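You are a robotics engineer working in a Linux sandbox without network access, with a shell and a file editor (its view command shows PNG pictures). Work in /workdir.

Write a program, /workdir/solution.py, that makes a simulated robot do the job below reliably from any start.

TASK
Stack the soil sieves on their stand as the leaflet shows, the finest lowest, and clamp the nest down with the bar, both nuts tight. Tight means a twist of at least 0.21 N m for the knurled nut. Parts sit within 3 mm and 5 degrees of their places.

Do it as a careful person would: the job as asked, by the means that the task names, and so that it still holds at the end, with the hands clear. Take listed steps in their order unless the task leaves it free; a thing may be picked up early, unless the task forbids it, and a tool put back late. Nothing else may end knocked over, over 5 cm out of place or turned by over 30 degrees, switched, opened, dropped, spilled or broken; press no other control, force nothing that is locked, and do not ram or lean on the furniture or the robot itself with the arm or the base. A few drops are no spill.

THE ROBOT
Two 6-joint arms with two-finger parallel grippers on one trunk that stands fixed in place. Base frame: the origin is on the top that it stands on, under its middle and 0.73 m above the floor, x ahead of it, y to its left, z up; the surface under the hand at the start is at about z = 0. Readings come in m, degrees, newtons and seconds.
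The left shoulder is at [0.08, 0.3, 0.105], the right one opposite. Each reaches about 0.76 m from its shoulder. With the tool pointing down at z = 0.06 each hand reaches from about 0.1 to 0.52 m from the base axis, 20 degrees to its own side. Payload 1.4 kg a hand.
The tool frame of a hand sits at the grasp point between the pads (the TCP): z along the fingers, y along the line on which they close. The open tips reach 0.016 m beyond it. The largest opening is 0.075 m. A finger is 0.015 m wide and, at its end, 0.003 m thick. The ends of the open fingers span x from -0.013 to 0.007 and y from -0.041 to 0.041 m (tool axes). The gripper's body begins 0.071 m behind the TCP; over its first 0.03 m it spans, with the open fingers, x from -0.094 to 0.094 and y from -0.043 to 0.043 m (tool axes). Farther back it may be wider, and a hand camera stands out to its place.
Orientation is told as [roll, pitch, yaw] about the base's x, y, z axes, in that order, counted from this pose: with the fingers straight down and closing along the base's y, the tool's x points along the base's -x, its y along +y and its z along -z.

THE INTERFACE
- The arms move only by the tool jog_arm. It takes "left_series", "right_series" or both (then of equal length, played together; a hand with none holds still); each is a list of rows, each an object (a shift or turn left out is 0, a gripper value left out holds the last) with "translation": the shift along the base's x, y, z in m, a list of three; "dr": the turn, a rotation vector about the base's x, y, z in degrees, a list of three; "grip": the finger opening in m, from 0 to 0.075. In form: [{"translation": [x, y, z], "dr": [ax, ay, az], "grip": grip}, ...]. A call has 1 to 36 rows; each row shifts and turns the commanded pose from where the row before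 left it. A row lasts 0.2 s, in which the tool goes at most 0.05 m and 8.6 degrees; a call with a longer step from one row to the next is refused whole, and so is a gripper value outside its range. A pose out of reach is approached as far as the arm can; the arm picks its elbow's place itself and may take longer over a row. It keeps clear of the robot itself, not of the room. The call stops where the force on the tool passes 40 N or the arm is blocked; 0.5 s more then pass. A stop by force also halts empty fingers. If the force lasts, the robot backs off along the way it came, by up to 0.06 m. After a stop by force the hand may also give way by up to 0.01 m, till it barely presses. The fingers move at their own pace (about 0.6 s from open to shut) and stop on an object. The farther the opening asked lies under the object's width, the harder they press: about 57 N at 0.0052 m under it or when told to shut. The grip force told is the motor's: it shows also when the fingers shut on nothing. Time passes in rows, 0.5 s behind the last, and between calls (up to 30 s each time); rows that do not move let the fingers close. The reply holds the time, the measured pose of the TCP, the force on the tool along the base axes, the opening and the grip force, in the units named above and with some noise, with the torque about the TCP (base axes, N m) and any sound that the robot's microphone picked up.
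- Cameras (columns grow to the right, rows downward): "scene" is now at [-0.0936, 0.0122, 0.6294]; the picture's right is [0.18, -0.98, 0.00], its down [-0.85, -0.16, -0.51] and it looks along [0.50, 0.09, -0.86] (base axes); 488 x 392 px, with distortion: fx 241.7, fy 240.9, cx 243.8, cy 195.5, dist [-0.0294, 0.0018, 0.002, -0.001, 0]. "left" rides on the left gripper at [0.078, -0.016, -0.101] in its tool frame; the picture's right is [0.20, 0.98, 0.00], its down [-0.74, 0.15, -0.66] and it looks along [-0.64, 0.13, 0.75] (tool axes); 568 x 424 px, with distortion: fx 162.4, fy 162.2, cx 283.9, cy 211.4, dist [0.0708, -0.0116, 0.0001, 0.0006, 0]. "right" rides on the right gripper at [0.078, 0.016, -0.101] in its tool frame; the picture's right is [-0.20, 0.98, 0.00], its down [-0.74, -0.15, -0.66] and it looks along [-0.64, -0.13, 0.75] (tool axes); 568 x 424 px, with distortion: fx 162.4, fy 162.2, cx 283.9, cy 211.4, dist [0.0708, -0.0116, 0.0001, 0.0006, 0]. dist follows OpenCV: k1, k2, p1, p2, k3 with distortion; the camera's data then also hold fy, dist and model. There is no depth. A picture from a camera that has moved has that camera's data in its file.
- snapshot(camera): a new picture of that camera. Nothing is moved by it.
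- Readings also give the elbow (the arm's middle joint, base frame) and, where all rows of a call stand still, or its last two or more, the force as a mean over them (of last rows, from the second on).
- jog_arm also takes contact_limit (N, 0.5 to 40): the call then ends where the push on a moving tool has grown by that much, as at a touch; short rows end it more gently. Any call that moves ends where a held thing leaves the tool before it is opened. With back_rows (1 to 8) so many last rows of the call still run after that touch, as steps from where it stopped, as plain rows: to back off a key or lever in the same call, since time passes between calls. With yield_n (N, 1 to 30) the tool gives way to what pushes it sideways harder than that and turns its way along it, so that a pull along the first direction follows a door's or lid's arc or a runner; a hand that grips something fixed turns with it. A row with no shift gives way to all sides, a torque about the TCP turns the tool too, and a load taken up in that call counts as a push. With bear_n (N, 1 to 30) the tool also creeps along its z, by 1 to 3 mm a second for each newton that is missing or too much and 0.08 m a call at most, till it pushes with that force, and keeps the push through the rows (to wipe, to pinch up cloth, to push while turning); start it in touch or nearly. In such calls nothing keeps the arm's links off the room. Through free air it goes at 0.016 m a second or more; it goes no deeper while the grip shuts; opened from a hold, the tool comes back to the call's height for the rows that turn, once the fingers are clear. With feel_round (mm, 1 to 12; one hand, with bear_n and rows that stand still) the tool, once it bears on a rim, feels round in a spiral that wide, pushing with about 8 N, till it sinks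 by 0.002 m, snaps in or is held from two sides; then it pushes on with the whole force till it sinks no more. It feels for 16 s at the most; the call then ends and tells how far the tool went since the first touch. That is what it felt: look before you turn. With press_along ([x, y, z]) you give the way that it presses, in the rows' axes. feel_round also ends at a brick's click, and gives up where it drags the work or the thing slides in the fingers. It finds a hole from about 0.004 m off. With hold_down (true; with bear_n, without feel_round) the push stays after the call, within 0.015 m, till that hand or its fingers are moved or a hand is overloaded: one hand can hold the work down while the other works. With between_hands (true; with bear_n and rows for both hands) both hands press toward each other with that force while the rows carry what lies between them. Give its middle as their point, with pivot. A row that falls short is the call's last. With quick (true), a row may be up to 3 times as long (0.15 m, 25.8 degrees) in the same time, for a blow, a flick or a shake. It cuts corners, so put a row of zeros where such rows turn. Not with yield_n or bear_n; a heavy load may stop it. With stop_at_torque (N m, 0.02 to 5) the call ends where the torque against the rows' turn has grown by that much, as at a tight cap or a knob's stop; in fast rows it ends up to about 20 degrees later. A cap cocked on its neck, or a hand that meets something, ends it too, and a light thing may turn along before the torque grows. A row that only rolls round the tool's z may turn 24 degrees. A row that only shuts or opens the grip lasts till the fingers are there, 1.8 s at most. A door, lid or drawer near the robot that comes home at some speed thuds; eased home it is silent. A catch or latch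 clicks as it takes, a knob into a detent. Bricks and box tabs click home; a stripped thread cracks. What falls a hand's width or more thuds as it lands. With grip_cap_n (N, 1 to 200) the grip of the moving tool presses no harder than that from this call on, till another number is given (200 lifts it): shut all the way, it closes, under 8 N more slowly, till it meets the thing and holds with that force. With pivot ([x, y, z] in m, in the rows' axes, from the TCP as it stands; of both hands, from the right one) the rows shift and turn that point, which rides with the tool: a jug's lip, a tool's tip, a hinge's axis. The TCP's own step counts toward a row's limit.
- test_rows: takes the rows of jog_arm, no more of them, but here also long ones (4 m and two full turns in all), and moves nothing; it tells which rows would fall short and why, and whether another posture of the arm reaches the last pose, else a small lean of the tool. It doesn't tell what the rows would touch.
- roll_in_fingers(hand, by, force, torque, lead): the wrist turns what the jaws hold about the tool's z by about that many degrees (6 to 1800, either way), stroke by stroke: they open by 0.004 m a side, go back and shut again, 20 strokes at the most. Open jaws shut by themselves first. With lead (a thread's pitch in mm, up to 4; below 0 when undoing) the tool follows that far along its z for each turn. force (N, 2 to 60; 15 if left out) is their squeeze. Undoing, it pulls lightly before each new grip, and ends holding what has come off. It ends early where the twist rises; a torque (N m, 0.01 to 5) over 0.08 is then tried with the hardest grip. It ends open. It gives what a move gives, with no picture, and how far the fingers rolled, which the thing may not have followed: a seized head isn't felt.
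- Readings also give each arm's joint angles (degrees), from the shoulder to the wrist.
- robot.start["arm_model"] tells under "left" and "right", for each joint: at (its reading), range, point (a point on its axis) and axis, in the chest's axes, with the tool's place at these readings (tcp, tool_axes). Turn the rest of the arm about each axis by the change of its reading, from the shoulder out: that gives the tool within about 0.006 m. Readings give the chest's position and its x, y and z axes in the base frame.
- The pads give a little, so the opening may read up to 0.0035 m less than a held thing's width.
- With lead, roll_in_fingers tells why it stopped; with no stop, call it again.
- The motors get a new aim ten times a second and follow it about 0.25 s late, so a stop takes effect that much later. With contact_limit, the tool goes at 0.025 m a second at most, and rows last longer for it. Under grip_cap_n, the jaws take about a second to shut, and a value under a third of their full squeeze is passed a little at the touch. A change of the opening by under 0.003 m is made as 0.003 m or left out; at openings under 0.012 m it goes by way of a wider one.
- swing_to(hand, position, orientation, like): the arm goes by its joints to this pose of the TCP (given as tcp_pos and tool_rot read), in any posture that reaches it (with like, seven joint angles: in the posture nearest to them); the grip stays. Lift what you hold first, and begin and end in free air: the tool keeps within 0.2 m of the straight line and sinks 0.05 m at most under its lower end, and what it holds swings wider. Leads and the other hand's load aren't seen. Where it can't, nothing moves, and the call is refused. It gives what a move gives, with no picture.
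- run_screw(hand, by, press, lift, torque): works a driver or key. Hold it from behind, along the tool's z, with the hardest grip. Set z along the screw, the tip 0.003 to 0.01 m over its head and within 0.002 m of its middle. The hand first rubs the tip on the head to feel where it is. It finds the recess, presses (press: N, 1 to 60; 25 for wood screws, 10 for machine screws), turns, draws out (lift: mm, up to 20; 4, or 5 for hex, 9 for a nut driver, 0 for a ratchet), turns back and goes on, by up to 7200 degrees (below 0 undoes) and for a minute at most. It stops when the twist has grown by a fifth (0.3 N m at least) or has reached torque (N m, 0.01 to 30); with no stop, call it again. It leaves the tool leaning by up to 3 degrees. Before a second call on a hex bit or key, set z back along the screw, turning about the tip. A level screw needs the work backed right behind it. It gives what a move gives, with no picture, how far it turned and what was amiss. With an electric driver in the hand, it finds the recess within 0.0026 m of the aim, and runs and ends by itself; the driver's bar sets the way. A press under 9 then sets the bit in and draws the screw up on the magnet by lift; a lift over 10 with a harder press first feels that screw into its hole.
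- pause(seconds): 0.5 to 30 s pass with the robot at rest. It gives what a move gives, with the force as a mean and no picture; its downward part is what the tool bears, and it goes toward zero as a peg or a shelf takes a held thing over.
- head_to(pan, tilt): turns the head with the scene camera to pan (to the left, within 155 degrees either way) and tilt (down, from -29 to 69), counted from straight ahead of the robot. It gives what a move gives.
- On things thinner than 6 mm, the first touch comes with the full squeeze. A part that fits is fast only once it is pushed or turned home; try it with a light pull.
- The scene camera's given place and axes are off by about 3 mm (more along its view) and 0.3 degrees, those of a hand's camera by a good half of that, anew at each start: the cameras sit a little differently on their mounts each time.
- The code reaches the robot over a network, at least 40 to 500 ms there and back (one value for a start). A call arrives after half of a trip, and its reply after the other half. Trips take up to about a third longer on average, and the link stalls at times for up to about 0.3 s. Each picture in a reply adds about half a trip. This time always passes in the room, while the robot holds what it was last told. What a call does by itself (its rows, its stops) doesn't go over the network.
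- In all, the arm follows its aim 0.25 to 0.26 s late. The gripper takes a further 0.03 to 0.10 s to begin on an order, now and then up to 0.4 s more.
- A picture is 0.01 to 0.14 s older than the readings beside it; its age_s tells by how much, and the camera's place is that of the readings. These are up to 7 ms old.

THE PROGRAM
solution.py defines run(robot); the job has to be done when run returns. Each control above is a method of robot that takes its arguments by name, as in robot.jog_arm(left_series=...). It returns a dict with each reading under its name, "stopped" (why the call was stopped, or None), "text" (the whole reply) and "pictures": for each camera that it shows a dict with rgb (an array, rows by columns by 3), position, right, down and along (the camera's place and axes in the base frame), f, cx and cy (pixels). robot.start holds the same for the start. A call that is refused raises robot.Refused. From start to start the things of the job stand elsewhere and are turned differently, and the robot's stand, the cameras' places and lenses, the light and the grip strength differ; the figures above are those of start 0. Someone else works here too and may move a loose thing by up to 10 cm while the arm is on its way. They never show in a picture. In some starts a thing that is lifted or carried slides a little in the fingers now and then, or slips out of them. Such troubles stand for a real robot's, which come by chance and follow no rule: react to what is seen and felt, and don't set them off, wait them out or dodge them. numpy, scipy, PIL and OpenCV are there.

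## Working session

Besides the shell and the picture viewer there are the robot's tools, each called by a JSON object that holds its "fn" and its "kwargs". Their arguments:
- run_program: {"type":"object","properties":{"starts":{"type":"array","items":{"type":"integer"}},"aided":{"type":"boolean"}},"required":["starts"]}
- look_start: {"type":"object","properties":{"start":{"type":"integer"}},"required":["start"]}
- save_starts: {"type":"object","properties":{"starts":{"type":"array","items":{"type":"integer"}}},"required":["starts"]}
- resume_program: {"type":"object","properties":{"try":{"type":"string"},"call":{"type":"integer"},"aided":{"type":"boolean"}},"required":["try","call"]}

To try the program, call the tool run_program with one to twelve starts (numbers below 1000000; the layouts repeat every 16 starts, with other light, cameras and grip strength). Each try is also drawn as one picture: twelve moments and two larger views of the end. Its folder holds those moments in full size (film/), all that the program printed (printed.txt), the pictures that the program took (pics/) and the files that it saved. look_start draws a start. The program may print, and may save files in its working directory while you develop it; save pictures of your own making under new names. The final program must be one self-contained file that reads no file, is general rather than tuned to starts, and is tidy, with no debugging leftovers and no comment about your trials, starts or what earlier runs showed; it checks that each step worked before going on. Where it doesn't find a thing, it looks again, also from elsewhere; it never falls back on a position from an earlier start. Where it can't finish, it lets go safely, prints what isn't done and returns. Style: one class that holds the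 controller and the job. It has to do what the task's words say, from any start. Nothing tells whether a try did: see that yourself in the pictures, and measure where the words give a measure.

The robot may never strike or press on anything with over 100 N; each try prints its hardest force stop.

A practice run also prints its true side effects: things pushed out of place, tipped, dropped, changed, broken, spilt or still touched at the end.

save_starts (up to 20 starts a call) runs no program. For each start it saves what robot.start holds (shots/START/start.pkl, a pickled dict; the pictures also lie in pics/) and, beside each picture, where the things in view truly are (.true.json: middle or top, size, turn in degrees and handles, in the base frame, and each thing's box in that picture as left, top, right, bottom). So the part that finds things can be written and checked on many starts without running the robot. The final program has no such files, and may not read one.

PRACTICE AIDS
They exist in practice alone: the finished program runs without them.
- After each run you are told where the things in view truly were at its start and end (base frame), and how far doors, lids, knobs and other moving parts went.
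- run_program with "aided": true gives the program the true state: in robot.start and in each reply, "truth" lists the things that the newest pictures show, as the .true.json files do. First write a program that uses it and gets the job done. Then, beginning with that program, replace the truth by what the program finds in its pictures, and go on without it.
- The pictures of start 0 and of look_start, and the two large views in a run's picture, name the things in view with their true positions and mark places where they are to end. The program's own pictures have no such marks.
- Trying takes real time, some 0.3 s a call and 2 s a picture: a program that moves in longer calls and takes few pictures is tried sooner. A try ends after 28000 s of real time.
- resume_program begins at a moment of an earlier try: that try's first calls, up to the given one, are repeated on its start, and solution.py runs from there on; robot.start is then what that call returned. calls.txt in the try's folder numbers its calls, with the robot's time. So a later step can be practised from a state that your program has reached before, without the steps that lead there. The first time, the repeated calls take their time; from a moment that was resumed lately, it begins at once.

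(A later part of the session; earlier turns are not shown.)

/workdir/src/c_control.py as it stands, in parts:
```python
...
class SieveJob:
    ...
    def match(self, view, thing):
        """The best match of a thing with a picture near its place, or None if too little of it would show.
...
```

```bash
cd /workdir; cat src/d_job.py; cat dev/mk.sh dev/s1.py dev/tail.py
```

```text
    # -------------------------------------------------------------------------------------- planning

    def seat(self, part):
        """The true pose that a part is to take on the stand."""
        return self.pose(self.stand) @ shift(part.rod * ROD_OFFSET, 0, part.handling.seat)

    def grips(self, part):
        """The tool's poses in a part's frame that hold it."""
        return [shift(-.005, aside, part.handling.height) @ pointing(0, tilt)
                for tilt in range(20, 50, 4) for aside in {part.handling.aside, -part.handling.aside}]

    def stance(self, hand, part, place, grip, rise, touching):
        """The merit of the best way to turn a grip round a part at a place, and the tool's pose for that.
        The merit is below zero if there is no way."""
        tools = place @ turn(Z, np.array([0, 180]) if part.name == 'bar' else np.arange(0, 360, 6)) @ grip
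        low, high = self.posture(hand, tools), self.posture(hand, shift(z=rise) @ tools)
        free = np.minimum(self.leeway(hand, low), self.leeway(hand, high))
        if free.max() < 1:
            return -1, None
        tools, low, high, free = (values[free >= 1] for values in (tools, low, high, free))
        room = np.minimum(self.clearance(hand, low, part.handling.opening, (), touching),
                          self.clearance(hand, high, part.handling.opening, (part, inv(grip)), touching))
        awkward = abs(low[:, 4:]).sum(1) / 1000 + np.maximum(75 - low[:, 2], 0) / 100 + abs(lean(grip) - 152) / 200
        merit = np.where(room > .002, 1 + np.minimum(free, 10) / 10 + np.minimum(room, .02) / .02 - awkward, -1)
        return merit.max(), tools[merit.argmax()]

    def stance_to_take(self, hand, part, grip):
        return self.stance(hand, part, self.pose(part), grip, HOVER, [part] + [self.stand, *self.nest()] * part.mounted)

    def stance_to_fit(self, hand, part, grip):
        return self.stance(hand, part, self.seat(part), grip, part.handling.depth + .012, [self.stand, *self.nest()])

    def choose(self, part):
        """The hand and the grip that serve best to take a part and to fit it, or else just to take it."""
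        plans = []
        for hand, grip in product(SIDE, self.grips(part)):
            take = self.stance_to_take(hand, part, grip)[0]
            if take > 0:
                plans.append((max(min(take, self.stance_to_fit(hand, part, grip)[0]), take / 100), hand, grip))
        return max(plans, key=lambda plan: plan[0], default=(-1, None, None))

    def choose_rod(self, nut):
        """Gives a nut the free rod that leaves the best plans for both nuts."""
        other, = (each for each in self.nuts if each is not nut)
        if other.mounted:
            nut.rod = -other.rod
            return
        merits = {}
        for rod in (-1, 1):
            nut.rod, other.rod = rod, -rod
            merits[rod] = sum(self.choose(each)[0] for each in self.nuts if each.known)
        nut.rod = max(merits, key=merits.get)

    def arc(self, hand, place, grip):
        """The longest clockwise sweep that a grip can make round a nut at a place, as a list of turns."""
        turns = np.arange(0, -720, -7.5)
        low, high = (self.posture(hand, place @ shift(z=rise) @ turn(Z, turns) @ grip) for rise in (-.007, .016))
        good = np.minimum(self.leeway(hand, low), self.leeway(hand, high)) > 2
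        if good.any():
            good[good] = self.clearance(hand, low[good], HANDLING['nut'].opening, (), [self.stand, *self.nest()]) > .006
        return max(np.split(turns, np.flatnonzero(~good)), key=len)[1:22]

    # --------------------------------------------------------------------------------------- the job

    def survey(self):
        """Finds the things, and learns each arm's errors from a few looks at the stand."""
        self.park_both()
        for pan in (0, 30, -30):
            if unknown := [thing for thing in self.things.values() if not thing.known]:
                self.turn_head(pan)
                view = self.look('scene')
                for thing in unknown:
                    self.seek(view, thing, 2)
        if not self.stand.known:
            self.find(self.stand)
        for hand in SIDE:
            visited, sightings = [], 0
            for span in (.36, .3, .26, .24, .24, .3, .26, .24):
                view = sightings < 5 and self.look_at(hand, self.pose(self.stand)[:3, 3] + (0, 0, .05), span, visited)
                if view:
                    visited.append(view.q)
                    if self.sight(view, self.stand):
                        sightings += 1
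                        self.review(view, .4, [self.stand])
            self.park(hand)
        for part in self.stack + self.nuts:
            if not part.known:
                self.find(part)
        self.surveyed = True

    def approach(self, hand, part, tool):
        """Brings the open fingers down round a part, and sees on the way that it is still there."""
        grasp = inv(self.pose(part)) @ tool
        self.travel(hand, self.posture(hand, shift(z=HOVER) @ tool), part.handling.opening)
        for rise in (HOVER, .027, 0):
            goal = shift(z=rise) @ self.pose(part) @ grasp
            if rise:
                self.reach(hand, goal, .002)
            elif self.move(hand, goal, .003, contact_limit=20) and gap(self.tool(hand), goal)[2] > .004:
                raise RuntimeError(f'the fingers met something over the {part.name}')
            view = self.look(hand)
            if part.mounted:
                self.check_stand(view)
            if not self.sight(view, part):
                part.fallen |= part.mounted
                if part.mounted or not self.seek(view, part, .14):
                    self.lose(part)
                raise RuntimeError(f'the {part.name} was not where it had been')
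            if rise == HOVER:
                self.review(view, .25, [part])
        self.reach(hand, self.pose(part) @ grasp, .0015)

    def take(self, hand, part, grip):
        """Picks a part up and makes sure that it hangs in the fingers."""
        self.approach(hand, part, self.stance_to_take(hand, part, grip)[1])
        self.loads[hand] = Rec(thing=part, pose=inv(self.tool(hand) @ self.mount(hand)) @ self.pose(part), seen=False)
        self.grip(hand, 0)
        self.lose(part)
        self.move(hand, shift(z=HOVER) @ self.tool(hand))
        if not self.watch(self.look(hand)):
            raise RuntimeError(f'the {part.name} is not in the fingers')

    def release(self, hand, mounted):
        """Lets go of the held part where it is, rises, and tells whether it is seen to have stayed there."""
        part = self.loads[hand].thing
        there = self.tool(hand) @ self.hold(hand)
        if mounted:
            self.assume(part, (*(inv(self.pose(self.stand)) @ there)[:2, 3], part.handling.seat, 0, 0, 0), .002, True)
        else:
            self.assume(part, (*there[:2, 3], 0, heading(there), 0, 0), .003)
        self.grip(hand, part.handling.opening)
        self.loads[hand] = None
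        self.reach(hand, shift(z=.027) @ self.tool(hand), .004)
        view = self.look(hand)
        if mounted:
            self.sight(view, self.stand)
        if not self.sight(view, part):
            self.lose(part)
            part.fallen = True
            raise RuntimeError(f'the {part.name} did not stay where it was put')

    def accept(self, part):
        """Counts a mounted part as seated if it has been seen to sit flat in its place."""
        x, y, z = self.state[part.slots[:3]]
        off = inv(self.seat(part)) @ self.pose(part)
        print('   SEAT', part.name, (off[:3, 3] * 1e3).round(1), lean(off).round(1))
        part.seated = norm(off[:2, 3]) < .0028 and abs(off[2, 3]) < .002 and lean(off) < (8 if part.rod else 2.5)
        if part.seated:
            part.fallen = False
            self.assume(part, (x, y, z if part.rod else part.handling.seat, 0, 0, 0), .0003, True)
            self.covariance[part.slots[2], part.slots[2]] += .001 ** 2 * bool(part.rod)
        return part.seated

    def lower(self, hand, place, rise, pace=.002, **options):
        """Brings the held part to some height over a place on the stand, and measures its gap to that place."""
        part = self.loads[hand].thing
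        self.move(hand, shift(z=rise) @ self.seat(part) @ place @ inv(self.hold(hand)), pace, **options)
        self.observe(hand)
        return gap(self.tool(hand) @ self.hold(hand), self.seat(part) @ place)

    def observe(self, hand):
        """Looks at the held part and at the stand with what is on it."""
        view, part = self.look(hand), self.loads[hand].thing
        if not self.watch(view):
            raise RuntimeError(f'the {part.name} is not seen in the fingers')
        self.check_stand(view)

    def jiggle(self, hand):
        """Eases a part that has caught on something: up a little, and down again in small circles."""
        angles = np.arange(25) * np.pi / 4
        coil = shift(.0025 * np.cos(angles), .0025 * np.sin(angles), np.linspace(.004, -.004, 25))
        self.follow(hand, self.posture(hand, coil @ self.tool(hand)))

    def fit_part(self, hand, tool):
        """Sets the held part into its seat. It is lined up on the way down, and again if it does not go in."""
        part = self.loads[hand].thing
        depth, grip = part.handling.depth, inv(self.hold(hand))
        turns = self.arc(hand, self.seat(part), grip) if part.rod else []
        place = turn(Z, turns[0] if len(turns) else heading(inv(self.seat(part)) @ tool @ self.hold(hand)))
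        if part.name == 'bar':
            place = turn(Z, 180 * round(heading(place) / 180))
        self.travel(hand, self.posture(hand, shift(z=depth + .012) @ self.seat(part) @ place @ grip))
        self.observe(hand)
        for _ in range(4):
            for above in (.008, .004, .003, .002):
                miss = self.lower(hand, place, depth + above)
                if above < .005 and norm(miss[:2]) + ROD_OFFSET * abs(miss[5]) * (part.name == 'bar') < .0013:
                    break
            if norm(miss[:2]) < .0025 and self.lower(hand, place, depth - .004, .001)[2] < depth - .002:
                break
        else:
            raise RuntimeError(f'the {part.name} does not go into its seat')
        if len(turns) > 1:
            self.follow(hand, self.posture(hand, self.seat(part) @ turn(Z, turns[1:]) @ inv(self.hold(hand))), stop_at_torque=TWIST)
            self.observe(hand)
        for tolerance in () if part.rod else (.0009, .001, .0012, .0015, .002):
            miss = self.lower(hand, place, .001, contact_limit=12)
            if miss[2] > .003:
                self.jiggle(hand)
            elif norm(miss[:2]) < tolerance:
                break
        else:
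            if not part.rod:
                raise RuntimeError(f'the {part.name} does not go right down')
        self.release(hand, True)
        if not self.accept(part):
            raise RuntimeError(f'the {part.name} does not sit right')

    def lay_down(self, hand):
        """Puts the held part on a free spot from where a hand can take it straight to its seat."""
        part, grip = self.loads[hand].thing, inv(self.hold(hand))
        plans = [(self.stance_to_fit(*plan)[0], *plan) for plan in product(SIDE, [part], self.grips(part))]
        plans = [plan[1:] for plan in sorted(plans, key=lambda plan: -plan[0])[:4]]
        others, body = self.solids([part]), cover(part.kind.solids)
        best, tool = 0, None
        for x, y, yaw in self.random.uniform((.12, -.4, 0), (.5, .4, 180), (400, 3)):
            spot_ = shift(x, y) @ turn(Z, yaw)
            if distance(placed_spheres(spot_, body), others) > .02:
                merit, pose = self.stance(hand, part, spot_, grip, HOVER, [part])
                if merit > best:
                    merit = min(merit, max(self.stance(taker, part, spot_, regrip, HOVER, [part])[0] for taker, _, regrip in plans))
                best, tool = max((best, tool), (merit, pose), key=lambda pair: pair[0])
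        if tool is None:
            raise RuntimeError(f'there is no room to lay the {part.name} down')
        place = tool @ self.hold(hand)
        self.travel(hand, self.posture(hand, shift(z=HOVER) @ tool))
        view = self.look(hand)
        self.review(view, .3)
        if not self.watch(view) or distance(placed_spheres(place, body), self.solids([part])) < .01:
            raise RuntimeError(f'the {part.name} cannot be laid down here')
        self.move(hand, place @ inv(self.hold(hand)), .003, contact_limit=20)
        part.fallen = False
        self.release(hand, False)

    def install(self, part):
        """Takes a part to its seat, by way of the table if no one grip will do."""
        for _ in range(4):
            hand = next((hand for hand, load in self.loads.items() if load), None)
            if hand is None:
                self.park_both()
                self.turn_head(0)
                self.review(self.look('scene'))
                if not part.known:
                    self.find(part)
                    self.park_both()
                if part.mounted and self.accept(part):
                    return
                if part in self.nuts:
                    self.choose_rod(part)
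                _, hand, grip = self.choose(part)
                if hand is None:
                    self.pull_nearer(part)
                    continue
                self.take(hand, part, grip)
            merit, tool = self.stance_to_fit(hand, part, inv(self.hold(hand)))
            if merit > 0:
                return self.fit_part(hand, tool)
            self.lay_down(hand)
        raise RuntimeError(f'no grip takes the {part.name} to its seat')

    def pull_nearer(self, part):
        """Pinches the far bar askew, and slides it over the table to where it can be gripped squarely."""
        for skew in (15, 25, 35, 45):
            grips = [shift(along) @ turn(Z, side * skew) @ grip for along in (-.04, 0, .04) for side in (-1, 1) for grip in self.grips(part)]
            merit, tool, hand = max(((*self.stance_to_take(hand, part, grip), hand) for hand in SIDE for grip in grips), key=lambda plan: plan[0])
            if merit > 0 and part.name == 'bar':
                break
        else:
            self.lose(part)
            raise RuntimeError(f'the {part.name} is out of reach')
        print('SKEW', skew, merit, hand, inv(self.pose(part)) @ tool)
        self.approach(hand, part, tool)
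        grip, start = inv(self.pose(part)) @ self.tool(hand), self.pose(part)
        others, body = self.solids([part]), cover(part.kind.solids)
        best, goal = 0, None
        for x, y, yaw in self.random.uniform((-.1, -.1, -50), (.1, .1, 50), (300, 3)):
            way = between(start, shift(x, y) @ start @ turn(Z, yaw), 8)
            room = distance(placed_spheres(way, body), others)
            if room.min() > min(room[0] - .002, .025) and self.leeway(hand, self.posture(hand, way @ grip)).min() > 0:
                merit = max(self.stance(hand, part, way[-1], regrip, HOVER, [part])[0] for regrip in self.grips(part)[2::2])
                best, goal = max((best, goal), (merit, way[-1]), key=lambda pair: pair[0])
        if goal is None:
            raise RuntimeError('there is no room to pull the bar nearer')
        self.grip(hand, 0)
        self.move(hand, shift(z=.002) @ goal @ grip, .006)
        self.assume(part, (*goal[:2, 3], 0, heading(goal), 0, 0), .01)
        self.grip(hand, .075)
        self.reach(hand, shift(z=HOVER) @ self.tool(hand), .004)
        if not self.seek(self.look(hand), part, .06):
            self.lose(part)

    def screw(self, nut, floor):
        """Turns a nut clockwise, stroke by stroke, until its foot is down at floor or it is tight."""
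        plans = [(hand, grip, self.arc(hand, self.seat(nut), grip)) for hand in SIDE for grip in self.grips(nut)]
        hand, grip, turns = max(plans, key=lambda plan: len(plan[2]) - abs(lean(plan[1]) - 152) / 8)
        print('ARC', hand, 180 - lean(grip), turns[0], turns[-1])
        self.park(OTHER[hand])
        self.approach(hand, nut, self.pose(nut) @ turn(Z, turns[len(turns) // 2]) @ grip)
        height = nut.slots[2]

        def turned():
            return turns[0] + (heading(inv(self.pose(nut)) @ self.tool(hand) @ inv(grip)) - turns[0] + 270) % 360 - 270

        def sweep(end, pace, sink=0.0, **options):
            way = np.linspace((turned(), 0), (end, sink), int(abs(end - turned()) / pace) + 2)[1:]
            return self.follow(hand, self.posture(hand, self.pose(nut) @ shift(z=-way[:, 1]) @ turn(Z, way[:, 0]) @ grip), **options)

        total, stops = 0, 0
        while stops < 2 and (left := (self.state[height] - floor) / PITCH * 360) > 30:
            sweep(turns[0], 8)
            view = self.look(hand)
            self.check_stand(view)
            if self.sight(view, nut) is False:
                nut.fallen = True
                self.lose(nut)
                raise RuntimeError(f'the {nut.name} is not seen on its rod')
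            self.grip(hand, 0)
            if self.opening(hand) < .025 or total > 3600:
                raise RuntimeError(f'the {nut.name} does not run down')
            pace = 4 if self.state[height] < BAR_TOP + .001 else 8
            why = sweep(max(turns[-1], turns[0] - left), pace, .001, stop_at_torque=self.twist)
            stroke = max(turns[0] - turned(), 10)
            self.state[height] -= PITCH * stroke / 360
            self.covariance[height, height] += .0002 ** 2
            print('   STROKE %.0f z %.4f' % (stroke, self.state[height]), why)
            self.stroked(nut)
            self.grip(hand, nut.handling.opening)
            total += stroke
            stops = (stops if stroke < 25 else 0) + 1 if why and 'torque' in why else 0
        self.reach(hand, shift(z=.027) @ self.tool(hand), .004)
        if self.state[height] > BAR_TOP + .002:
            raise RuntimeError(f'the {nut.name} sticks on its rod')
        if total > 45:
            for each in self.nuts:
                each.tight = False
        nut.down, nut.tight = True, stops == 2

    def recover(self):
        """After a mishap, finds out what the hands still hold and raises them into free air."""
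        for hand in SIDE:
            if self.loads[hand] and self.opening(hand) < .0015:
                self.loads[hand].thing.fallen, self.loads[hand] = True, None
            if not self.loads[hand] and self.now[f'{hand}_finger_force'] > 10:
                self.grip(hand, min(self.opening(hand) + .022, .075))
            if self.clearance(hand, self.joints(hand)) < .01:
                rises = [rise for rise in (.035, .025, .015) if self.leeway(hand, self.posture(hand, shift(z=rise) @ self.tool(hand))) > 0]
                if rises:
                    self.move(hand, shift(z=rises[0]) @ self.tool(hand))
            if self.loads[hand]:
                self.watch(self.look(hand))
        self.review(self.look('scene'))

    def remaining(self):
        """The steps still to be done, in their order: what each is called, its method and its arguments."""
        steps = [('find the parts', self.survey)] * (not self.surveyed)
        steps += [(f'fit the {part.name}', self.install, part) for part in self.stack if not part.seated]
        for nut, floor in zip(self.nuts, (BAR_TOP + .0006, 0)):
            steps += [(f'put on {nut.name}', self.install, nut)] * (not nut.seated)
            steps += [(f'run down {nut.name}', self.screw, nut, floor)] * (not nut.down)
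        return steps + [(f'tighten {nut.name}', self.screw, nut, 0) for nut in self.nuts if not nut.tight]

    def work(self):
        """Does step after step, and tries again what goes wrong."""
        failures, mishap = Counter(), False
        while (steps := self.remaining()) and failures[steps[0][0]] < 6:
            title, method, *arguments = steps[0]
            try:
                if mishap:
                    mishap = False
                    self.recover()
                method(*arguments)
                self.mark(title)
            except (RuntimeError, self.robot.Refused) as error:
                print(f'Could not {title} yet: {error}.')
                failures[title] += 1
                mishap = True
                self.mark('failed')
        self.park_both()
        print('Not done: ' + ', '.join(step[0] for step in steps) if steps else 'The nest is stacked and clamped.')
#!/bin/bash
# usage: mk.sh  (final)  |  mk.sh script.py (development build)
cd /workdir
if [ -n "$1" ]; then cat src/[a-d]_*.py dev/tail.py $1 > solution.py; else cat src/[a-e]_*.py > solution.py; fi
python3 -m py_compile solution.py && wc -l solution.py
def script(j,p):
    j.__init__(p);j.work()

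# ================= development wrapper
import sys,pickle,time,traceback
np.set_printoptions(precision=4,suppress=True,linewidth=170)
class Proxy:
    def __init__(s,r): s.r=r;s.start=r.start;s.Refused=r.Refused;s.log=[('start',{},r.start)];s.truth={};s.n=0;s.note(r.start)
    def note(s,o):
        for t in o.get('truth',[]): s.truth.setdefault(t['name'],[]).append(t)
    def __getattr__(s,name):
        def f(**k):
            s.n+=1;o=getattr(s.r,name)(**k);s.log.append((name,k,o));s.note(o)
            if name!='snapshot':
                h='left' if 'left_series' in k or k.get('hand')=='left' else 'right'
                ex=[(a,b) for a,b in o.items() if 'of reach' in a or 'sound' in a or 'feel' in a]
                print('  #%d %s %s %d t%.1f'%(s.n,name[:4],h[0],len(k.get(h+'_series',[])),o['time_s']),o[h+'_tcp_pos'],'F',o[h+'_force'],'T',o[h+'_torque'],'w',o[h+'_gripper_width'],o[h+'_finger_force'],(o['stopped'] or '')[:70],ex or '',{a:b for a,b in k.items() if 'series' not in a} or '')
            return o
        return f
FITS=[]
_fit=fit
def fit(view,faces,guess,cov,others=()):
    f=_fit(view,faces,guess,cov,others);e=f and outline(view,faces,f.pose,others)
    FITS.append(dict(n=view.n,f=f and vars(f),guess=guess,px=e and e.pixels,cov=cov));return f
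class Dev(SieveJob):
    def look(s,c):
        v=super().look(c);v.n=s.robot.n;s.robot.log[-1][2]['hidden']=np.packbits(v.hidden);s.robot.log[-1][2]['last']=s.now;return v
    def tell(s,tag,v,name,r):
        F=FITS[-1];F['name']=tag+' '+name;f=F['f'];F['eye']=s.eye(v)
        print('  @%d %s %s %s %s'%(v.n,v.camera[0],tag,name,r),f and 'sc %.2f ev %d su %.1f d %s'%(f['score'],f['evidence'],f['surprise'],(gap(f['pose'],F['guess'])*([1e3]*3+[57.3]*3)).round(1)),end=' ')
    def sight(s,v,t):
        r=super().sight(v,t)
        if r is not None: s.tell('sight',v,t.name,r);print(s.state[t.slots].round(4).tolist()[:4+2*(t.fallen or t.mounted)])
        return r
    def seek(s,v,t,r):
        k=len(FITS);o=super().seek(v,t,r);print('  seek @%d'%v.n,t.name,o,['%.2f'%F['f']['score'] for F in FITS[k:] if F['f']]);return o
    def watch(s,v):
        r=super().watch(v);s.tell('watch',v,s.loads[v.camera].thing.name,r);H=s.hold(v.camera);print((H[:3,3]*1e3).round(1),'lean %.1f'%lean(s.tool(v.camera)@H));return r
    def route(s,h,g,o):
        t=time.time();p=super().route(h,g,o);print('  route',h,len(p),'%.1fs'%(time.time()-t),'room %.3f'%min(s.clearance(h,np.linspace(a,b,30)).min() for a,b in zip(p,p[1:])));return p
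    def choose(s,t):
        t0=time.time();r=super().choose(t);print('CHOOSE',t.name,t.rod,'%.2f'%r[0],r[1],r[1] and ('tilt %.0f'%(180-lean(r[2])),r[2][:3,3]),'%.1fs'%(time.time()-t0));return r
    def lower(s,h,place,rise,*a,**k):
        m=super().lower(h,place,rise,*a,**k);print('   MISS at %.0f:'%(rise*1e3),(m*([1e3]*3+[57.3]*3)).round(1));return m
    def stroked(s,nut): print('   TRUE',[(b['centre'],b['yaw'],b['tilt']) for b in s.robot.truth.get('knurled nut',[])[-2:] if b['centre'][2]>.1]);s.mark('stroke')
    def remaining(s):
        r=super().remaining();return [] if r and r[0][0]==getattr(s,'until',0) else r
    def mark(s,tag):
        if tag=='failed' and s.robot.truth: print('   ALL',[(t['name'][:6],t['centre'],t['tilt']) for t in s.robot.snapshot(camera='scene').get('truth',[]) if t['name'][:7] not in('soil ba','sieve l') or 'lid' in t['name']])
        d={k:v for k,v in vars(s).items() if k!='robot'};pickle.dump(d,open('ck_%d.pkl'%s.robot.n,'wb'));print('== MARK',tag,s.robot.n,'real %.0f'%(time.time()-T0),[(v[-1]['centre'],v[-1]['tilt']) for k,v in s.robot.truth.items() if tag.split()[-1] in k or 'stand' in k]);sys.stdout.flush()
    def load(s,path):
        vars(s).update(pickle.load(open(path,'rb')));s.robot.n=int(path.split('_')[-1][:-4])
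        for t in s.things.values(): t.kind=KINDS[t.name.split()[0]];t.handling=HANDLING.get(t.name.split()[0])
    def report(s):
        sd=np.sqrt(np.diag(s.covariance))
        for h in SIDE: x=s.state[SLOTS[h]];print(h,x[:6].round(1),x[12:18].round(1),(x[18:21]*1e3).round(1),'base',(x[24:]*1e3).round(1),'sd',sd[SLOTS[h]][:6].round(1),(sd[SLOTS[h]][18:21]*1e3).round(1))
        for t in s.things.values(): print(t.name,t.known,s.pose(t)[:3,3],'%.1f'%heading(s.pose(t)),sd[t.slots])
def run(robot):
    global T0
    T0=time.time();out=sys.stdout;sys.stdout=open('out.txt','w');p=Proxy(robot)
    try:
        j=Dev.__new__(Dev);j.robot=p;j.until=None
        try: script(j,p)
        except Exception: print(traceback.format_exc());print(traceback.format_exc()[-600:],file=out)
        j.report()
    finally:
        pickle.dump(dict(log=p.log,fits=FITS,n0=p.n-len(p.log)+1),open('log.pkl','wb'));sys.stdout.close();sys.stdout=out;print('real %.0f s, %d calls'%(time.time()-T0,p.n))
```

```bash
cd /workdir; cat dev/ed.py dev/lib.py dev/brief.sh dev/seg.sh dev/show.py dev/acc.py; ls; ls dev; ls runs 2>/dev/null | tail -5
```

```text
def edit(p,pairs):
    p='/workdir/'+p;s=open(p).read()
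    for a,b in pairs:
        if isinstance(a,tuple):
            i=s.index(a[0]);k=s.index(a[1],i) if a[1] else len(s);s=s[:i]+b+s[k:]
        else:
            assert s.count(a)==1,(s.count(a),a);s=s.replace(a,b)
    open(p,'w').write(s)
import glob,pickle,json,sys,time
exec(compile(''.join(open(f).read() for f in sorted(glob.glob('/workdir/src/[a-d]_*.py'))),'/workdir/solution.py','exec'))
np.set_printoptions(precision=4,suppress=True,linewidth=170)
NAME={'blue sieve':'blue','green sieve':'green','yellow sieve':'yellow','red sieve':'red','clamp bar':'bar','knurled nut':'nut','sieve leaflet':'leaflet','sieve lid':'lid','sieve pan':'pan','sieve stand':'stand','soil bag packet':'packet'}
def truth(s):
    T={}
    for k in (s%16,s%16+16):
      for c in ['scene','left','right']:
        for t in json.load(open(f'/workdir/shots/{k}/pics/000_{c}.true.json'))['things']: T[(NAME[t['name']],tuple(np.round(t['centre'],2)))]=t
    out=[]
    for (n,_),t in T.items():
        x,y,_=t['centre'];yaw=t['yaw']
        if n in('leaflet','packet'): yaw+=90
        W=shift(x,y)@turn(Z,yaw)
        if n=='leaflet': W=W@shift(x=-.092)
        out.append((n,W))
    return out
def start(s): return pickle.load(open(f'/workdir/shots/{s}/start.pkl','rb'))
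def loadlog(pat): return pickle.load(open(glob.glob(f'/workdir/runs/{pat}/log.pkl')[0],'rb'))
def tcp_of(o,h): return frame(o[h+'_tcp_pos'],Rotation.from_euler('xyz',o[h+'_tool_rot'],degrees=True))@DOWN
def oldview(L,i):
    h,p=list(L[i][2]['pictures'].items())[0];v=view_of(p);v.name=h;v.rgb=p['rgb'];o=L[i][2]['last']
    if h!='scene':
        T=inv(v.pose)@tcp_of(o,h);w=o[h+'_gripper_width']
        for s in(-1,1):
            for part in(FINGER_SECTIONS[:3],FINGER_SECTIONS[2:]): hide(v,carry(T,[(x,s*(w/2+y),z) for z,t,a,b in part for x in(a,b) for y in(0,t)]))
        hide(v,carry(T,list(product((.01,-.097),(-.045,.045),(-.064,-.09)))));hide(v,carry(T,list(product((-.015,-.05),(-.03,.03),(-.09,-.17)))))
    return v
def armcov(T0,mm=6,deg=3.5):
    A=np.eye(6);a=T0[:3,3]-[0,-.008,.126];A[:3,3:]=-np.cross(np.eye(3),a);return A@spread(mm/1e3,deg)@A.T
def sheet(ims,cols=4,name='sheet.png'):
    H=max(i.shape[0] for i in ims);W=max(i.shape[1] for i in ims)
    ims=[np.pad(i,((0,H-i.shape[0]),(0,W-i.shape[1]),(0,0))) for i in ims]
    while len(ims)%cols: ims.append(ims[0]*0)
    cv2.imwrite('/workdir/dev/'+name,np.vstack([np.hstack(ims[i:i+cols]) for i in range(0,len(ims),cols)])[:,:,::-1])
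def crop(rgb,uv,O=400,dots=True,flip=True,pad=20):
    c=(uv.min(0)+uv.max(0))/2;S=(uv.max(0)-uv.min(0)).max()+pad;k=O/S*(-1 if flip else 1)
    im=cv2.warpAffine(rgb,np.array([[k,0,O/2-k*c[0]],[0,k,O/2-k*c[1]]]),(O,O),flags=cv2.INTER_CUBIC)
    if dots:
        for a in uv: cv2.circle(im,tuple(np.round(O/2+k*(a-c)).astype(int).tolist()),1,(255,0,255),-1)
    return im
def runlog(n,s='*'):
    D=pickle.load(open(glob.glob('/workdir/runs/%03d_start%s/log.pkl'%(n,s))[0],'rb'));return Rec(**D)
def runview(D,n):
    o=D.log[n-D.n0][2];c,p=list(o['pictures'].items())[0];v=view_of(p);v.camera=c;v.rgb=p['rgb'];v.o=o
    v.hidden=np.unpackbits(o['hidden'])[:v.hidden.size].reshape(v.hidden.shape);return v
def loadck(path):
    j=SieveJob.__new__(SieveJob);vars(j).update(pickle.load(open(path,'rb')))
    for t in j.things.values(): t.kind=KINDS[t.name.split()[0]];t.handling=HANDLING.get(t.name.split()[0])
    return j
EXTRA={5:(.33,-.42),15:(.42,-.5)}
def fake(s):
    class R: pass
    r=R();r.start=start(s);j=SieveJob(r);j.now=dict(j.now);k=0
    for n,W in truth(s):
        if n=='nut': k+=1;n='nut %d'%k
        j.assume(j.things[n],(W[0,3],W[1,3],0,heading(W),0,30*(n=='leaflet')),.001)
    if k<2: j.assume(j.things['nut 2'],(*EXTRA[s%16],0,0,0,0),.001)
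    for h in SIDE: put(j,h,PARKED)
    return j
def put(j,h,q,w=None):
    T=forward(SHOULDER[h],q);j.now[h+'_tcp_pos']=T[:3,3];j.now[h+'_tool_rot']=Rotation.from_matrix((T@DOWN)[:3,:3]).as_euler('xyz',degrees=True)
    if w is not None: j.now[h+'_gripper_width']=w
#!/bin/bash
# brief.sh run [start]
for d in /workdir/runs/$1_start${2:-*}; do echo "######## $d"; python3 - $d <<'PY'
import sys,re
f=[];n=0
def flush():
    global f
    if f: print('    false x%d:'%len(f),' | '.join(f[:3]));f=[]
for l in open(sys.argv[1]+'/out.txt'):
    l=l.rstrip()
    m=re.match(r'  (@\d+ \w \w+ .*?) False (sc \S+ ev \S+ su \S+)?',l)
    if m: f.append(m[1]+' '+(m[2] or ''));continue
    if 'MARK' in l and 'stroke' not in l: flush();print(' ',re.sub(r' \[.*','',l[8:]),end=';\n' if 'failed' in l else ';');continue
    if re.search('Could not|NOT SEEN|SKEW|stopped|Not done|Traceback|Error|sound|clamped',l) and 'STROKE' not in l: flush();print('\n  !',re.sub(r'\[[^\]]*\] F.*w ','',l)[:170])
PY
done
#!/bin/bash
# seg.sh run start a b [grep -v pattern]
python3 - "$@" <<'PY'
import sys,re
r,s,a,b=sys.argv[1:5];n=0;k=0;skip=sys.argv[5] if len(sys.argv)>5 else '^$'
for l in open('/workdir/runs/%03d_start%s/out.txt'%(int(r),s)):
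    m=re.match(r'  [#@](\d+) ',l);n=int(m[1]) if m else n
    if int(a)<=n<=int(b) and not re.search('^   ALL|route|'+skip,l):
        print(l.rstrip().replace(', ',',').replace(' jog_','').replace('0.','.')[:150]);k+=1
        if k>=45: print('...');break
PY
# show.py run n [n ...] : pictures with fitted edges; options: -r raw, -f full
exec(open('/workdir/dev/lib.py').read())
opt=[a for a in sys.argv[1:] if a[0]=='-'];args=[a for a in sys.argv[1:] if a[0]!='-']
D=runlog(*args[0].split(':')[:1] and [int(args[0].split(':')[0])]+args[0].split(':')[1:]);ims=[];COL=[(255,0,255),(0,255,255),(255,128,0),(0,255,0),(255,255,255),(255,255,0)]
O=int(([a[2:] for a in opt if a[1]=='s']+[640])[0]);cols=int(([a[2:] for a in opt if a[1]=='c']+[2])[0])
for n in map(int,args[1:]):
    v=runview(D,n);Fs=[F for F in D.fits if F['n']==n and F.get('px') is not None and 'name' in F]
    uv=np.array([[0,0],v.rgb.shape[1::-1]]) if '-f' in opt or not Fs else Fs[0]['px']
    c=(uv.min(0)+uv.max(0))/2;S=(uv.max(0)-uv.min(0)).max()+(0 if '-f' in opt else 40);k=O/S*(1 if v.camera=='scene' else -1)
    im=cv2.warpAffine(v.rgb,np.array([[k,0,O/2-k*c[0]],[0,k,O/2-k*c[1]]]),(O,O),flags=cv2.INTER_CUBIC)
    if '-g' in opt: im=(255*(im/255.)**.6).astype(np.uint8)
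    if '-b' in opt: ims.append(im.copy())
    if '-r' not in opt:
      for F,col in zip(Fs,COL*3):
        for a in F['px']: cv2.circle(im,tuple(np.round(O/2+k*(a-c)).astype(int).tolist()),1,col,-1)
    cv2.putText(im,str(n),(5,20),0,.7,(255,255,255),2);ims.append(im)
sheet(ims,min(cols,len(ims)))
# acc.py run : estimated and true offsets of the parts in the stand's frame (mm)
exec(open('/workdir/dev/lib.py').read())
import re
for d in sorted(glob.glob('/workdir/runs/%03d_start*'%int(sys.argv[1]))):
    txt=open(d+'/out.txt').read();est={m[1]:np.array(m[2].split(),float) for m in re.finditer(r'SEAT (\w+) \[([^\]]*)\]',txt)}
    D=pickle.load(open(d+'/log.pkl','rb'));T={}
    for l in D['log']:
        for t in l[2].get('truth',[]): T[NAME[t['name']]]=t
    yaw=float(re.search(r'\nstand True \[[^\]]*\] (\S+)',txt)[1]);R=turn(Z,-yaw)[:2,:2]
    print(d[-2:],' | '.join('%s %4.1f%5.1f (%4.1f%5.1f)'%(n[:2],*est[n][:2],*(R@np.subtract(T[n]['centre'][:2],T['stand']['centre'][:2])*1e3)) for n in('pan',*SIEVES,'lid') if n in est))
__pycache__
dev
pics
runs
shots
solution.py
src
start0
a.png
acc.py
ba.py
base.py
brief.sh
cal.pkl
cal.py
cal2.py
cal3.py
det.py
ed.py
fing.py
fing2.py
fric.py
hand.png
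hand.py
kin0.py
lay.py
leaf.png
leaf.py
lib.py
m_parts.py
m_stand.py
mk.sh
plan.py
rewatch.py
s1.py
scene0.png
scene1.png
scene2.png
scene3.png
seg.sh
sheet.png
sheet.py
show.py
src_ctx4
src_ctx5
t.py
t2.py
t3.py
tail.py
vis.py
vis0.py
zoom.py
027_start42
027_start46
027_start47
028_start38
029_start38
```

```bash
cd /workdir; ls runs | tr '\n' ' ' | cut -c1-1500; echo; python3 - <<'PY'
import re,glob
import numpy as np
sc={}
for d in sorted(glob.glob('runs/02[3-7]_start*')):
    try: L=open(d+'/out.txt').read().split('\n')
    except: continue
    last=None;prev=None;ev=[]
    for l in L:
        m=re.match(r'  #(\d+) jog_ \w (\d+) t\S+ \[([^\]]*)\]',l)
        if m: last=(int(m[1]),int(m[2]),m[3].split(',')[2])
        m=re.match(r'  @(\d+) \w watch (\w+( \d)?) (\w+) sc (\S+) ev (\S+) su (\S+) d \[[^\]]*\] \[([^\]]*)\]',l)
        if m:
            p=np.array(m[8].split(),float)
            if m[4]=='True': sc.setdefault(m[2][:3],[]).append(float(m[5]))
            if prev and prev[0]==m[2] and (np.linalg.norm(p-prev[1])>3.5 or m[4]!='True'): ev.append('%s@%s %s %.0fmm rows%d z%s'%(m[2],m[1],m[4][0],np.linalg.norm(p-prev[1]),last[1],last[2].strip()[:5]))
            elif m[4]!='True': ev.append('%s@%s first F'%(m[2],m[1]))
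            prev=(m[2],p)
        if 'sound' in l: ev.append('SOUND '+l.split()[0])
    if ev: print(d[5:],'; '.join(ev[:7]))
for k,v in sc.items(): print(k,len(v),np.percentile(v,[0,2,10,50,90]).round(2))
PY
```

```text
002_start6 003_start6 004_start6 005_start6 006_start13 006_start2 006_start9 007_start6 009_start6 010_start6 011_start6 012_start6 013_start6 014_start6 015_start6 016_start6 017_start6 018_start6 019_start6 020_start6 021_start6 022_start6 023_start6 024_start6 025_start6 026_start14 026_start3 026_start7 026_start9 027_start32 027_start33 027_start34 027_start35 027_start36 027_start37 027_start38 027_start39 027_start40 027_start42 027_start46 027_start47 028_start38 029_start38 

027_start37 pan@36 first F; pan@38 F 0mm rows7 z0.068; pan@41 T 16mm rows17 z0.070
nut 230 [0.52 0.81 0.86 0.94 0.95]
pan 100 [0.49 0.52 0.55 0.62 0.71]
blu 209 [0.56 0.58 0.6  0.73 0.8 ]
gre 107 [0.6  0.63 0.66 0.71 0.77]
yel 99 [0.56 0.62 0.66 0.74 0.8 ]
red 103 [0.66 0.66 0.7  0.76 0.82]
lid 102 [0.62 0.64 0.7  0.78 0.81]
bar 152 [0.58 0.61 0.67 0.73 0.79]
```

```bash
cd /workdir; grep -l -i "sound\|thud" runs/*/calls.txt runs/*/out.txt runs/*/printed.txt 2>/dev/null | head; for s in 3 7 9 14; do echo "== 26:$s"; grep -n -i "not in the\|not seen\|Could not\|sound" runs/026_start$s/out.txt runs/026_start$s/printed.txt | cut -c1-170 | head -5; done; python3 - <<'PY'
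import re,glob
import numpy as np
for d in sorted(glob.glob('/workdir/runs/02[6-7]_start*')):
    L=open(d+'/out.txt').read().split('\n');prev=None;ev=[];last=None
    for l in L:
        m=re.match(r'  #(\d+) jog_ \w (\d+) t\S+ \[([^\]]*)\]',l)
        if m: last=(int(m[1]),int(m[2]),m[3].split(',')[2])
        m=re.match(r'  @(\d+) \w watch (\w+(?: \d)?) (\w+) sc (\S+) ev (\S+) su (\S+) d \[([^\]]*)\]',l)
        if m:
            p=np.array(m[7].split(),float)
            if np.linalg.norm(p[:3])>(3 if prev==m[2] else 4.5) or np.linalg.norm(p[3:])>6: ev.append('%s@%s%s %s %.0fmm %.0fdeg rows%d'%(m[2],m[1],'' if prev==m[2] else '(1st)',m[3][0],np.linalg.norm(p[:3]),np.linalg.norm(p[3:]),last[1]))
            prev=m[2]
    print(d[14:],len(ev),'; '.join(ev[:5]))
PY
```

```text
== 26:3
runs/026_start3/out.txt:459:Could not put on nut 1 yet: the right arm was stopped: stopped in row 7 (right hand): the held thing left the tool; the commanded pose is now 
runs/026_start3/out.txt:488:Could not put on nut 1 yet: the nut 1 was not where it had been.
runs/026_start3/out.txt:570:Could not put on nut 1 yet: the nut 1 was not where it had been.
runs/026_start3/out.txt:598:Could not put on nut 1 yet: the nut 1 was not where it had been.
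runs/026_start3/out.txt:627:Could not put on nut 1 yet: the nut 1 is out of reach.
== 26:7
runs/026_start7/out.txt:432:NOT SEEN after release
runs/026_start7/out.txt:519:Could not put on nut 1 yet: the nut 1 does not go into its seat.
runs/026_start7/out.txt:588:Could not put on nut 1 yet: the nut 1 does not go into its seat.
runs/026_start7/out.txt:657:Could not put on nut 1 yet: the nut 1 does not go into its seat.
runs/026_start7/out.txt:726:Could not put on nut 1 yet: the nut 1 does not go into its seat.
== 26:9
== 26:14
runs/026_start14/out.txt:74:Could not find the parts yet: the pan is not to be found.
runs/026_start14/out.txt:394:Could not fit the blue yet: the blue does not go into its seat.
runs/026_start14/out.txt:483:Could not fit the blue yet: the blue does not go into its seat.
runs/026_start14/out.txt:562:Could not fit the blue yet: the blue does not go into its seat.
runs/026_start14/out.txt:646:Could not fit the blue yet: the blue does not go into its seat.
026_start14 0 
026_start3 0 
026_start7 0 
026_start9 0 
027_start32 0 
027_start33 0 
027_start34 0 
027_start35 0 
027_start36 0 
027_start37 3 pan@36(1st) F 18mm 2deg rows7; pan@38 F 18mm 2deg rows7; pan@41 T 16mm 3deg rows17
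027_start38 0 
027_start39 0 
027_start40 0 
027_start42 1 nut 2@357 T 1mm 8deg rows6
027_start46 0 
027_start47 0 
```

```bash
cd /workdir; dev/seg.sh 27 37 30 41 'sight (sta|lid|bar|nut|red|gre|blu|yel|lea|pac)'; echo; sed -n 448,462p runs/026_start3/out.txt | cut -c1-210
```

```text
  #30 r 3 t102.3 [.429,-.3686,.0591] F [.2,-.2,.6] T [.01,.07,-.02] w .0261 .0
  @31 r sight pan True sc .67 ev 254 su .2 d [-.1 -.  -.5  .1 -.   . ] [.4276,-.3139,.0,.0]
  #32 r 11 t105.7 [.4285,-.3683,.0312] F [.4,-.1,1.1] T [-.01,.03,-.01] w .0261 .0   {'contact_limit': 20}
  @33 r sight pan True sc .67 ev 215 su .7 d [ .   .5 -.6 -.1 -.  -.2] [.4275,-.3138,.0,.0]
  #34 r 1 t107.2 [.4285,-.368,.0305] F [-2.4,.8,-.8] T [.01,-.03,.0] w .0032 55.4
  #35 r 7 t109.3 [.4292,-.368,.0682] F [-.3,.1,-2.4] T [-.03,-.06,-.01] w .0017 55.6
  @36 r watch pan False sc .69 ev 241 su 19.1 d [ -2.9 -17.5   1.8  -.2  -.2  -1.7] [ 9.5 48.2 25.2] lean .3
Could not fit the pan yet: the pan is not in the fingers.
== MARK failed 37 real 320 [([.296,.039,.096],0)]
  @38 r watch pan False sc .69 ev 241 su 19.4 d [ -3.  -17.6   1.7  -.1  -.3  -1.9] [ 9.5 48.2 25.2] lean .3
  #40 r 17 t116.3 [.2911,-.0042,.0704] F [-1.1,-3.0,-1.2] T [-.01,.07,.07] w .0017 56.1
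  @41 r watch pan True sc .50 ev 274 su 14.5 d [ -2.6 -16.   -.9   2.9  -.4  -1.2] [22.4 48.1 35. ] lean 3.6

  #240 jog_ r 2 t387.2 [0.388, -0.3022, 0.0588] F [1.0, 0.3, 1.6] T [-0.01, 0.02, -0.02] w 0.0495 0.1   
  @241 r sight nut 1 True sc 0.92 ev 52 su 0.4 d [-0.8  0.2  0.1 -0.1 -0.  -0. ] [ 0.3863 -0.3016  0.      0.    ]
  #242 jog_ r 3 t388.7 [0.3864, -0.3024, 0.0468] F [0.1, 0.0, 1.9] T [-0.02, 0.04, -0.04] w 0.0495 0.1   
  @243 r sight nut 1 True sc 0.92 ev 55 su 0.0 d [ 0.1  0.   0.  -0.  -0.  -0. ] [ 0.3863 -0.3016  0.      0.    ]
  #244 jog_ r 11 t391.8 [0.3858, -0.3011, 0.0181] F [0.6, -0.4, 1.4] T [-0.03, 0.07, 0.0] w 0.0495 0.1   {'contact_limit': 20}
  @245 r sight nut 1 True sc 0.90 ev 62 su 3.9 d [ 1.7 -0.5 -0.2  0.  -0.  -0.1] [ 0.3864 -0.3014  0.      0.    ]
  #246 jog_ r 1 t393.0 [0.3863, -0.3006, 0.0179] F [-2.0, -0.4, -0.1] T [0.01, -0.05, 0.03] w 0.0304 60.4   
  #247 jog_ r 7 t395.0 [0.3851, -0.301, 0.0571] F [0.3, -0.1, -2.5] T [-0.01, -0.01, 0.01] w 0.0304 60.0   
  @248 r watch nut 1 True sc 0.96 ev 29 su 0.1 d [ 0.2 -0.1 -0.2  0.2  0.   0.1] [ 4.1  0.4 19.9] lean 0.2
  route right 4 0.3s room 0.012
  #249 jog_ r 23 t397.6 [0.3288, -0.1598, 0.1899] F [-1.0, -0.1, -2.5] T [0.01, -0.05, -0.03] w 0.0 33.2 stopped in row 7 (right hand): the held thing left the tool; the comma  
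Could not put on nut 1 yet: the right arm was stopped: stopped in row 7 (right hand): the held thing left the tool; the commanded pose is now the measured one.
== MARK failed 249 real 498 [([0.248, -0.031, 0.096], 0)]
  #250 jog_ r 1 t398.6 [0.3289, -0.1597, 0.1899] F [0.1, -0.3, -0.6] T [0.02, 0.02, -0.02] w 0.0218 0.0   
  route right 2 0.1s room 0.087
```

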